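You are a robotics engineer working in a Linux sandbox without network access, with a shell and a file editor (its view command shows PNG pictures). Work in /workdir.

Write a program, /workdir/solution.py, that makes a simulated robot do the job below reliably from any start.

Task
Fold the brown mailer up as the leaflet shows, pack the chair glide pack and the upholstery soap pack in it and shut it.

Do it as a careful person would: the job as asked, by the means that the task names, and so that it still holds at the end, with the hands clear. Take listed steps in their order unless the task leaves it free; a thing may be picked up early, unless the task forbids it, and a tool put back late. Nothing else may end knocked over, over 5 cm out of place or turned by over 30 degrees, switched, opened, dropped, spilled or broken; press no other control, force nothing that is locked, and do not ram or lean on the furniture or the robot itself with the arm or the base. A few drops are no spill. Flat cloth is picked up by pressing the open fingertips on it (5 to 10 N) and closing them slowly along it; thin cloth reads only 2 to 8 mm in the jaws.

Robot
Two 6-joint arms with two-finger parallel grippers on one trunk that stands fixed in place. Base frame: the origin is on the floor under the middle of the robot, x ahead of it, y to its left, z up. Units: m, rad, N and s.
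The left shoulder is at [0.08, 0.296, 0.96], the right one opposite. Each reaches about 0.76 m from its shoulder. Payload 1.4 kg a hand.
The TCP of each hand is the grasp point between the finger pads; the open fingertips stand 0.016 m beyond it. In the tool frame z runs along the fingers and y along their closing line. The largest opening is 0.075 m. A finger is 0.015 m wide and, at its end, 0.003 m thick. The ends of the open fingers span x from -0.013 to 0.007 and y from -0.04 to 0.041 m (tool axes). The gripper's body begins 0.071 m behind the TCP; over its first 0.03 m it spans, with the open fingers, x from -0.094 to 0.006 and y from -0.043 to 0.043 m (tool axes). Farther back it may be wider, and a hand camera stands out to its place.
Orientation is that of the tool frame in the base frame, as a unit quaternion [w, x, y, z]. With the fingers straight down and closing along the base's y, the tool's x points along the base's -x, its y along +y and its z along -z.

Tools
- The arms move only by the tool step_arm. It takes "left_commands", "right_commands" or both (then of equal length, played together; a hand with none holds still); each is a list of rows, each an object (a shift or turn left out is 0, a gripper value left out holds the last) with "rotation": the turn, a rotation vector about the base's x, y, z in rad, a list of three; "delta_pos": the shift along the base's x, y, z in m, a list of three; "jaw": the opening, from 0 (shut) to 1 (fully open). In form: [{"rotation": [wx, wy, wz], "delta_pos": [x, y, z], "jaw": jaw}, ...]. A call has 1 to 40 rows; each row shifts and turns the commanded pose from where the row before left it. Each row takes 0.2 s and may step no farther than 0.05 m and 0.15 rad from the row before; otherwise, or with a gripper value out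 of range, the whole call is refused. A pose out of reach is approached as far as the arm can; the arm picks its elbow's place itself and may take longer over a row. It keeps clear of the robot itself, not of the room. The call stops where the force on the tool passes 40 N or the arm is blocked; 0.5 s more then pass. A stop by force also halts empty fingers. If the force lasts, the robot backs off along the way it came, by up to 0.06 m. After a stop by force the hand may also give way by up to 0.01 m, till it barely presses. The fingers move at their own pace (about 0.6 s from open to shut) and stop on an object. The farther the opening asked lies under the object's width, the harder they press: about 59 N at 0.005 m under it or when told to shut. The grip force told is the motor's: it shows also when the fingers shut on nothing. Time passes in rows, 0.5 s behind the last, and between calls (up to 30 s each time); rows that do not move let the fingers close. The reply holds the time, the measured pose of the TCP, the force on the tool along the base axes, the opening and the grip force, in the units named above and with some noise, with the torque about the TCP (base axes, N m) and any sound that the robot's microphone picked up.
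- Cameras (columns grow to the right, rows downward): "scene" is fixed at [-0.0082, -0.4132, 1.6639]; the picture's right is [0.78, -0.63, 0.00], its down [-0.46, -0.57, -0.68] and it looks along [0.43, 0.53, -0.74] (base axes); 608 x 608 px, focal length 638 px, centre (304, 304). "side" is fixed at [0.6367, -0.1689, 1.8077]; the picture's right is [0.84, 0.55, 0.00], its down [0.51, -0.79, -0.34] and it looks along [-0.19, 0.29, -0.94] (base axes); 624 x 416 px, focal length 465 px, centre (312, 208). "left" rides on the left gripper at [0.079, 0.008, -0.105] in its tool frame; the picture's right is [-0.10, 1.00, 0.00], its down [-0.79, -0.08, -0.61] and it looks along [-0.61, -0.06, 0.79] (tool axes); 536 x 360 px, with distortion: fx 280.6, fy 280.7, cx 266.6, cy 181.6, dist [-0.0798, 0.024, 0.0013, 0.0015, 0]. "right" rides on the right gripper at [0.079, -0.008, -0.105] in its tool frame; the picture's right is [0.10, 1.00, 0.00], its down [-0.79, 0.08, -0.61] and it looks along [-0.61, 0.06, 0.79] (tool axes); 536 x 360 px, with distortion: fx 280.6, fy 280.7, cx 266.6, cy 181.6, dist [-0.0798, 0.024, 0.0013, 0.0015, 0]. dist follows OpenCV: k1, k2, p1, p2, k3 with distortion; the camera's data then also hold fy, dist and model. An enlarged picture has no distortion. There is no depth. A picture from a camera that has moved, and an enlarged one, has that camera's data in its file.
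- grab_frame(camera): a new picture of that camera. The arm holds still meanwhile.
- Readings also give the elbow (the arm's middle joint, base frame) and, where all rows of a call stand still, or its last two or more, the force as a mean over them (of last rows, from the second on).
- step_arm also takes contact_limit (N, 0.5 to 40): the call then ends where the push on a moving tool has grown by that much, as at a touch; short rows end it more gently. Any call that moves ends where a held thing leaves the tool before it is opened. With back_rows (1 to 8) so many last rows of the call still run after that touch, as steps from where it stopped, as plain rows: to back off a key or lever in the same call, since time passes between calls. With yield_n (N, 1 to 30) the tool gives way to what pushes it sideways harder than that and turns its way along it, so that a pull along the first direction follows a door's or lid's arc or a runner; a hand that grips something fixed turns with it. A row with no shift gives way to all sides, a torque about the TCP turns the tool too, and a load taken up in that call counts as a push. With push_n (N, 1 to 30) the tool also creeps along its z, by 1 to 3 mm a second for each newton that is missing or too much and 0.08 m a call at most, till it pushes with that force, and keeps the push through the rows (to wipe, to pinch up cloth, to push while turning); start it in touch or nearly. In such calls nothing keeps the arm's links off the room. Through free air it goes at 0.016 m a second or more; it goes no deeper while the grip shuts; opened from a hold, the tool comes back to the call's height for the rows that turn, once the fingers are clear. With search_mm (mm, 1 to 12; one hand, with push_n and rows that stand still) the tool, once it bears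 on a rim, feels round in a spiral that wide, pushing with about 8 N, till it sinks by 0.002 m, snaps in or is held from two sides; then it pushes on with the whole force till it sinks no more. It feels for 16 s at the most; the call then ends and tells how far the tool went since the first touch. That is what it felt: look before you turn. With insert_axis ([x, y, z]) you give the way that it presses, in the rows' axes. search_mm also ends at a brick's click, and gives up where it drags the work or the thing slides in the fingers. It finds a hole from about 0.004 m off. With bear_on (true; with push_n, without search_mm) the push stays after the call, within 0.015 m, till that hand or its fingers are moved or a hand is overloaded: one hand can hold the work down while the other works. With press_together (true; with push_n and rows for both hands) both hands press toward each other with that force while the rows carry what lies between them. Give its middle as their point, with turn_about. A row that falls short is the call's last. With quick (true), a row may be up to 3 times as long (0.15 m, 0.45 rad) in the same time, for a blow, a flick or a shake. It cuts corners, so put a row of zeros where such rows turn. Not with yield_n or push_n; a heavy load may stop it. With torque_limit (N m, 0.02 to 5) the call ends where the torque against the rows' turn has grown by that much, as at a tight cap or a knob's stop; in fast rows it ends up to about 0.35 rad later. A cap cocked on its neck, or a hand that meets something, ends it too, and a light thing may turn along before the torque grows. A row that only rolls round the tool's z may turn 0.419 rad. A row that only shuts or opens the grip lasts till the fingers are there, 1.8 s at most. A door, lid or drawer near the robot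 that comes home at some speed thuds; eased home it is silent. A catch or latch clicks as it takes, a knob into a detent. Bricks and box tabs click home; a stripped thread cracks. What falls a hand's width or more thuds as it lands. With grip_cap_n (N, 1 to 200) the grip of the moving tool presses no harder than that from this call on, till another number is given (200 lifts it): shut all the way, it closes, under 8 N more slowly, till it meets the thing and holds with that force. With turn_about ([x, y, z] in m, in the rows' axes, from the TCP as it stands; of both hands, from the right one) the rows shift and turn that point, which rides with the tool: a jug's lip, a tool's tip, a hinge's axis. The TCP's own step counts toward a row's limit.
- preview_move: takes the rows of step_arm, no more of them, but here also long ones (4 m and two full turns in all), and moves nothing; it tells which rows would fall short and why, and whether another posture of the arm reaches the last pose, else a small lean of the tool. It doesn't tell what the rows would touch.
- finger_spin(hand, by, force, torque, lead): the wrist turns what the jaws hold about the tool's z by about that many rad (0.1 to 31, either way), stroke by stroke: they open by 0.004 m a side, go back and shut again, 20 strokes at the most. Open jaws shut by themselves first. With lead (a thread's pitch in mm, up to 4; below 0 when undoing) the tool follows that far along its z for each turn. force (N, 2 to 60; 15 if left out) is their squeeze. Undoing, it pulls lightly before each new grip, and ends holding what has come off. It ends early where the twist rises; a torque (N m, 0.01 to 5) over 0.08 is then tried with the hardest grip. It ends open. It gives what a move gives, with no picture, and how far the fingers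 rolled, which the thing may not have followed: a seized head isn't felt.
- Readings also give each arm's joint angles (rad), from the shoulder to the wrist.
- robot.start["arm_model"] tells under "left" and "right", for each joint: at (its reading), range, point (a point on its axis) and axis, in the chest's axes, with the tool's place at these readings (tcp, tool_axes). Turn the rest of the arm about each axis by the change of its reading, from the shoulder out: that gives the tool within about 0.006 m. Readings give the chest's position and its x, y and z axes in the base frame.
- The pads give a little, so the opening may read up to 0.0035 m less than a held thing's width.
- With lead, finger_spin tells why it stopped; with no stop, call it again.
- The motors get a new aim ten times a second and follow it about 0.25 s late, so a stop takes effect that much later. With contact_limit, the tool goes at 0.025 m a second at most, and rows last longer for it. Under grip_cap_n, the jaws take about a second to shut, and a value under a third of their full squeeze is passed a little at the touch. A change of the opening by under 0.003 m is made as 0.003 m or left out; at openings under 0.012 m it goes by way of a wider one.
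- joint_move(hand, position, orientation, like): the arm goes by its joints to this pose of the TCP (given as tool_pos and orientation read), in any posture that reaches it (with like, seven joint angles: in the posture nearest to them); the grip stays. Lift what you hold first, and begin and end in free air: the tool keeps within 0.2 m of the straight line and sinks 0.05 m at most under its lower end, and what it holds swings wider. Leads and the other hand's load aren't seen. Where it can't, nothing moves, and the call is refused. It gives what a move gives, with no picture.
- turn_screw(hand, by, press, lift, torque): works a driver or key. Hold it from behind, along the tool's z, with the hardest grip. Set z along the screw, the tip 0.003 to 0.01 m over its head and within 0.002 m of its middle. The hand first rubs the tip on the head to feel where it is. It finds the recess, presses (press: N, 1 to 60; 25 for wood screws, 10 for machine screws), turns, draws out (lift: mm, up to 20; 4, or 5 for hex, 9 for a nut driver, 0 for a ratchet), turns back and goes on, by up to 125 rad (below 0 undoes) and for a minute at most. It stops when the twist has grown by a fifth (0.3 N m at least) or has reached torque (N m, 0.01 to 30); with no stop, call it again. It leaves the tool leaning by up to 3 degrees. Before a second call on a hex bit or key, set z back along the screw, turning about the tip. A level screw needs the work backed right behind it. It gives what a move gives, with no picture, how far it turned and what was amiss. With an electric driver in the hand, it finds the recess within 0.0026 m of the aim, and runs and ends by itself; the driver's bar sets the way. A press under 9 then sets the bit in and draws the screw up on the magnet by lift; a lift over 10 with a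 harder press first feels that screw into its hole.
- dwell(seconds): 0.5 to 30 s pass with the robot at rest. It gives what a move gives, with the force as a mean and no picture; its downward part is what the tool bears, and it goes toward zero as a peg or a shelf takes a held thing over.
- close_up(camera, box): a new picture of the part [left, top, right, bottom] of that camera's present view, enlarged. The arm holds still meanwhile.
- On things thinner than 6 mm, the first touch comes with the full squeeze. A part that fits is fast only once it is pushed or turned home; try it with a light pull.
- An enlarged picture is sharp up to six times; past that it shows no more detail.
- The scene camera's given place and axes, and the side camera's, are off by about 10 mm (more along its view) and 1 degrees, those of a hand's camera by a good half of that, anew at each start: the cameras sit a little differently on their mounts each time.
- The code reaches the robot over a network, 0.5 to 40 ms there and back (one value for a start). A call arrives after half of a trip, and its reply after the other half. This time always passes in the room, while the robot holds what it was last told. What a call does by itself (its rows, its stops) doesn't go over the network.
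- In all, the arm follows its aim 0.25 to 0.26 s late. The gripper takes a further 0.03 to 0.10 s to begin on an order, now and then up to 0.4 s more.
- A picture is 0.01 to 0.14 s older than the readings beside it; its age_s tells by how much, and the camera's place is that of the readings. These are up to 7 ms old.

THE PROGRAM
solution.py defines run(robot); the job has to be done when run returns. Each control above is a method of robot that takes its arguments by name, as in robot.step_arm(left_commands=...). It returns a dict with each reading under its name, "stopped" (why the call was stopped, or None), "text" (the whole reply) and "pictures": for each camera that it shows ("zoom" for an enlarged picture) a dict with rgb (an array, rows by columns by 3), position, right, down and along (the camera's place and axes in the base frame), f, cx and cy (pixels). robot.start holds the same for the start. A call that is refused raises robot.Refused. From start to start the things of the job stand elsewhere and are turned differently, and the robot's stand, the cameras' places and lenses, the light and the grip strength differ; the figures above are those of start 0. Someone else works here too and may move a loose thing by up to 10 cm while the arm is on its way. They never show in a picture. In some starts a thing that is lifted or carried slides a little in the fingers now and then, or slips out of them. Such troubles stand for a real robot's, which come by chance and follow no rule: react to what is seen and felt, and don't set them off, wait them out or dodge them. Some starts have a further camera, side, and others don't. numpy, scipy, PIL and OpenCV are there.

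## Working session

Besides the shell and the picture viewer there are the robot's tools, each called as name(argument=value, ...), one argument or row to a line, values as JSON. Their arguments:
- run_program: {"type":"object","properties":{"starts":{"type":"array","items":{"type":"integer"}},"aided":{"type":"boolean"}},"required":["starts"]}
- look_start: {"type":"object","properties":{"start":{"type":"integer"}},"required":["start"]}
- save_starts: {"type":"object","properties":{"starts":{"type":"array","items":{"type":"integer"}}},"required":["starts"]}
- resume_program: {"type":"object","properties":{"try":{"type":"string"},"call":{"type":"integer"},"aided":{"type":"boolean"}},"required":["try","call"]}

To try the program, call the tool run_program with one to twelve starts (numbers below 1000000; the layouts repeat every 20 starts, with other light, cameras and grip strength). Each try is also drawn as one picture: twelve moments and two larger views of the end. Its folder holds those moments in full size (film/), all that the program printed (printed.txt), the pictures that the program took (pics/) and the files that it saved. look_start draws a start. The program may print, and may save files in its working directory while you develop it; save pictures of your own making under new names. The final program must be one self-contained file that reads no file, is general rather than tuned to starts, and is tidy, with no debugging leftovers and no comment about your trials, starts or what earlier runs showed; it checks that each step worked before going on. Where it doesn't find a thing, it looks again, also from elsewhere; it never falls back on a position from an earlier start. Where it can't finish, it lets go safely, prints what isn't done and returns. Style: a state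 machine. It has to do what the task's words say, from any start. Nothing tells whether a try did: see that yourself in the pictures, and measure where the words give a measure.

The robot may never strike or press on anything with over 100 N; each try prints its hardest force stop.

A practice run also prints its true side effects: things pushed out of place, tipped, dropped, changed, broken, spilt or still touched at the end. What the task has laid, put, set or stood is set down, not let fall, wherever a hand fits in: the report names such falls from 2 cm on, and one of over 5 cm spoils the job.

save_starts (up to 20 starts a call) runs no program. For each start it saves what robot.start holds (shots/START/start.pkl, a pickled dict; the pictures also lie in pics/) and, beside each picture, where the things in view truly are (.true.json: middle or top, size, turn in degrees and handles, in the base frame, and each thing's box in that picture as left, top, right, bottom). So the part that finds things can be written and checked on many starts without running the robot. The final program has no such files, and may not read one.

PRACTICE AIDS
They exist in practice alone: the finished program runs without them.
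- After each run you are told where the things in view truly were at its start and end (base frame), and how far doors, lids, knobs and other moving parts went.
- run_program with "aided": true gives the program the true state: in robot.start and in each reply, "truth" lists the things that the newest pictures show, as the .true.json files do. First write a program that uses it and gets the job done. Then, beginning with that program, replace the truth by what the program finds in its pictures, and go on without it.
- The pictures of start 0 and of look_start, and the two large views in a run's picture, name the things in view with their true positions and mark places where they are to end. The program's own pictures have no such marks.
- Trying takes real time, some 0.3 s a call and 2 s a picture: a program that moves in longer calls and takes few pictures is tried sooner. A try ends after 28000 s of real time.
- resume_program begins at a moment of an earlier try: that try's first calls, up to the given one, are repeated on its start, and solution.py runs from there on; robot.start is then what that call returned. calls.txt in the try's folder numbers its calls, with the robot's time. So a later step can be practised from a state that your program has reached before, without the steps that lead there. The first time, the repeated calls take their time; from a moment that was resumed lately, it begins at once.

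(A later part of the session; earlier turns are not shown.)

View /workdir/v/ends.png

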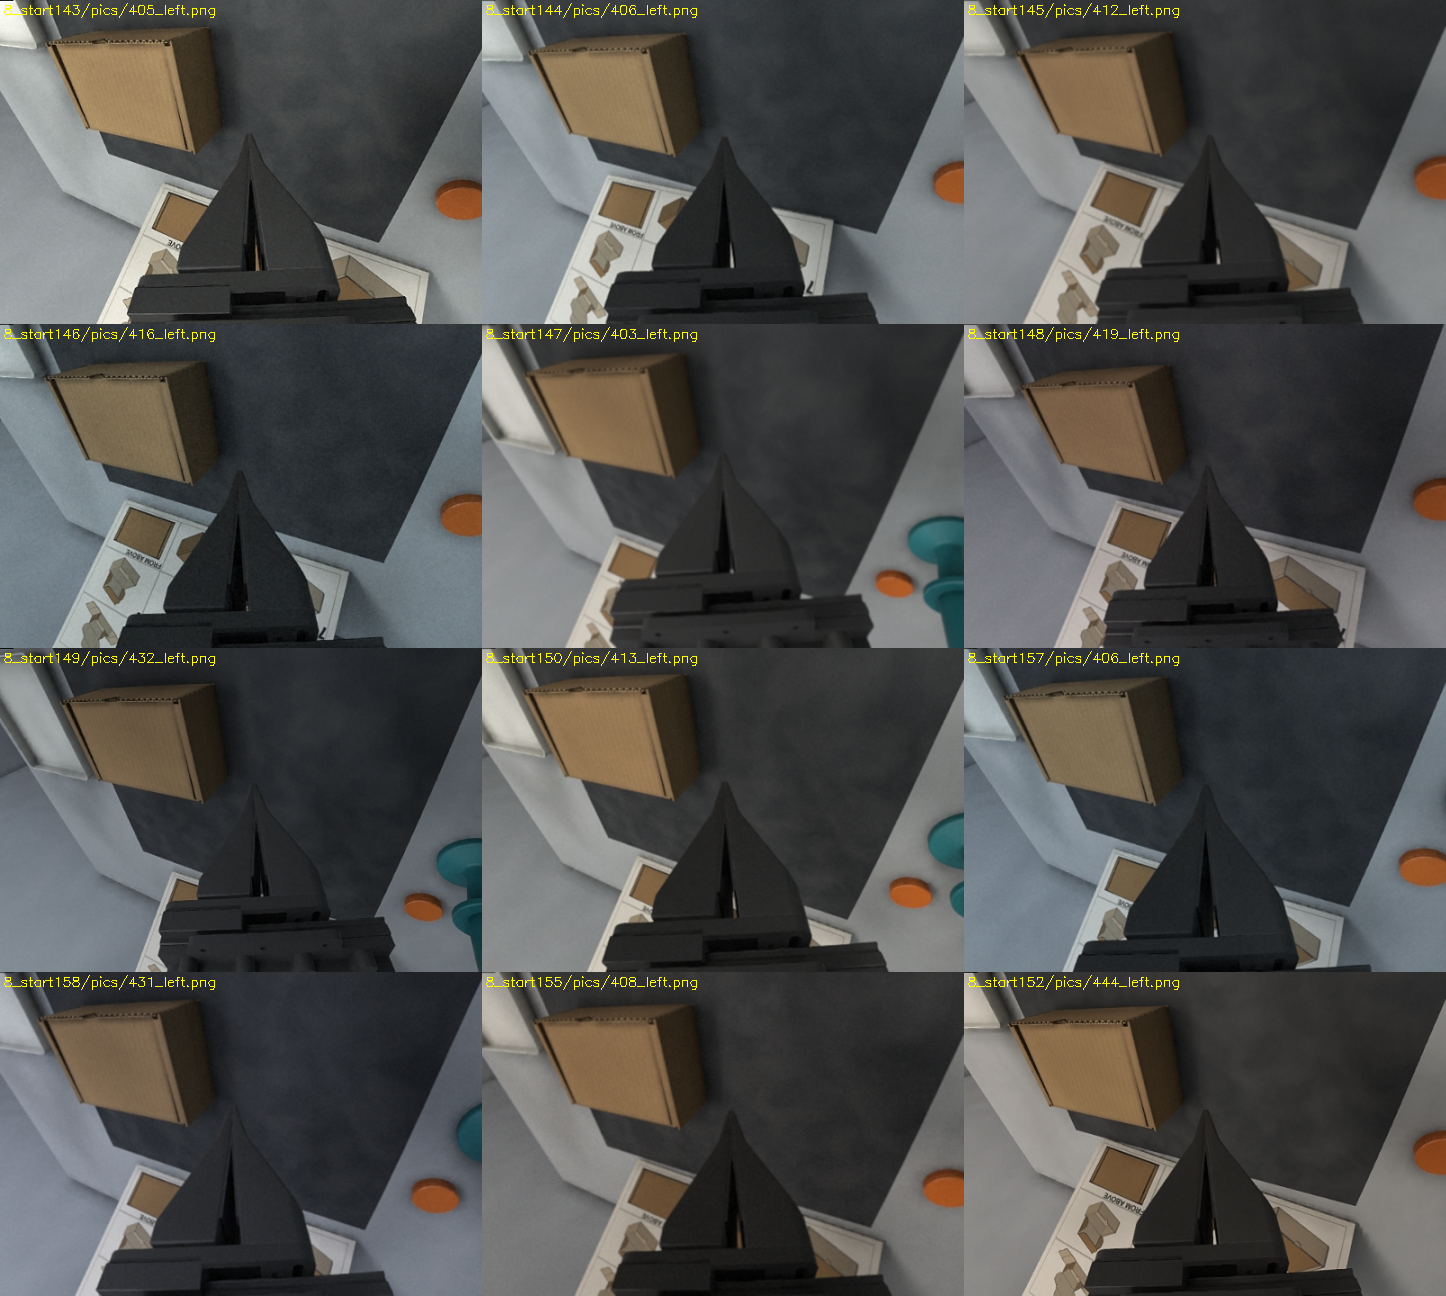

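```bash
cd /workdir; cmp solution.py dev/final_c.py && echo same; grep -n "^import\|^from" solution.py; grep -n -i -E "debug|truth|pickle|open\(|imwrite" solution.py; tail -24 solution.py; cat runs/138_start*/printed.txt | cut -c1-90 | sort | uniq -c
```

```text
same
8:import re
9:from functools import partial
10:from itertools import product
12:import cv2
13:import numpy as np
14:from scipy.linalg import block_diag
15:from scipy.ndimage import map_coordinates
16:from scipy.spatial.transform import Rotation
    names, index = [state.name for state in states], 0
    while index < len(states):
        state = states[index]
        if state.is_over():
            index += 1
            continue
        if not state.tries:
            break
        state.tries -= 1
        if not (attempt(job, state.name, state.act) or any(attempt(job, "recover", job.recover) for _ in range(3))):
            break
        if not state.is_over():
            index = names.index(state.back_to)
    return names[index:]


def run(robot):
    job = Job(robot)
    undone = work(job, make_states(job))
    if undone:
        attempt(job, "let go", job.withdraw)
        print("Not done: " + "; ".join(undone))
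    else:
        print("The mailer is folded, packed and shut.")
     12 The mailer is folded, packed and shut.
      1 pack the upholstery soap pack: a motion was stopped: stopped in row 5 (right hand): the he
```

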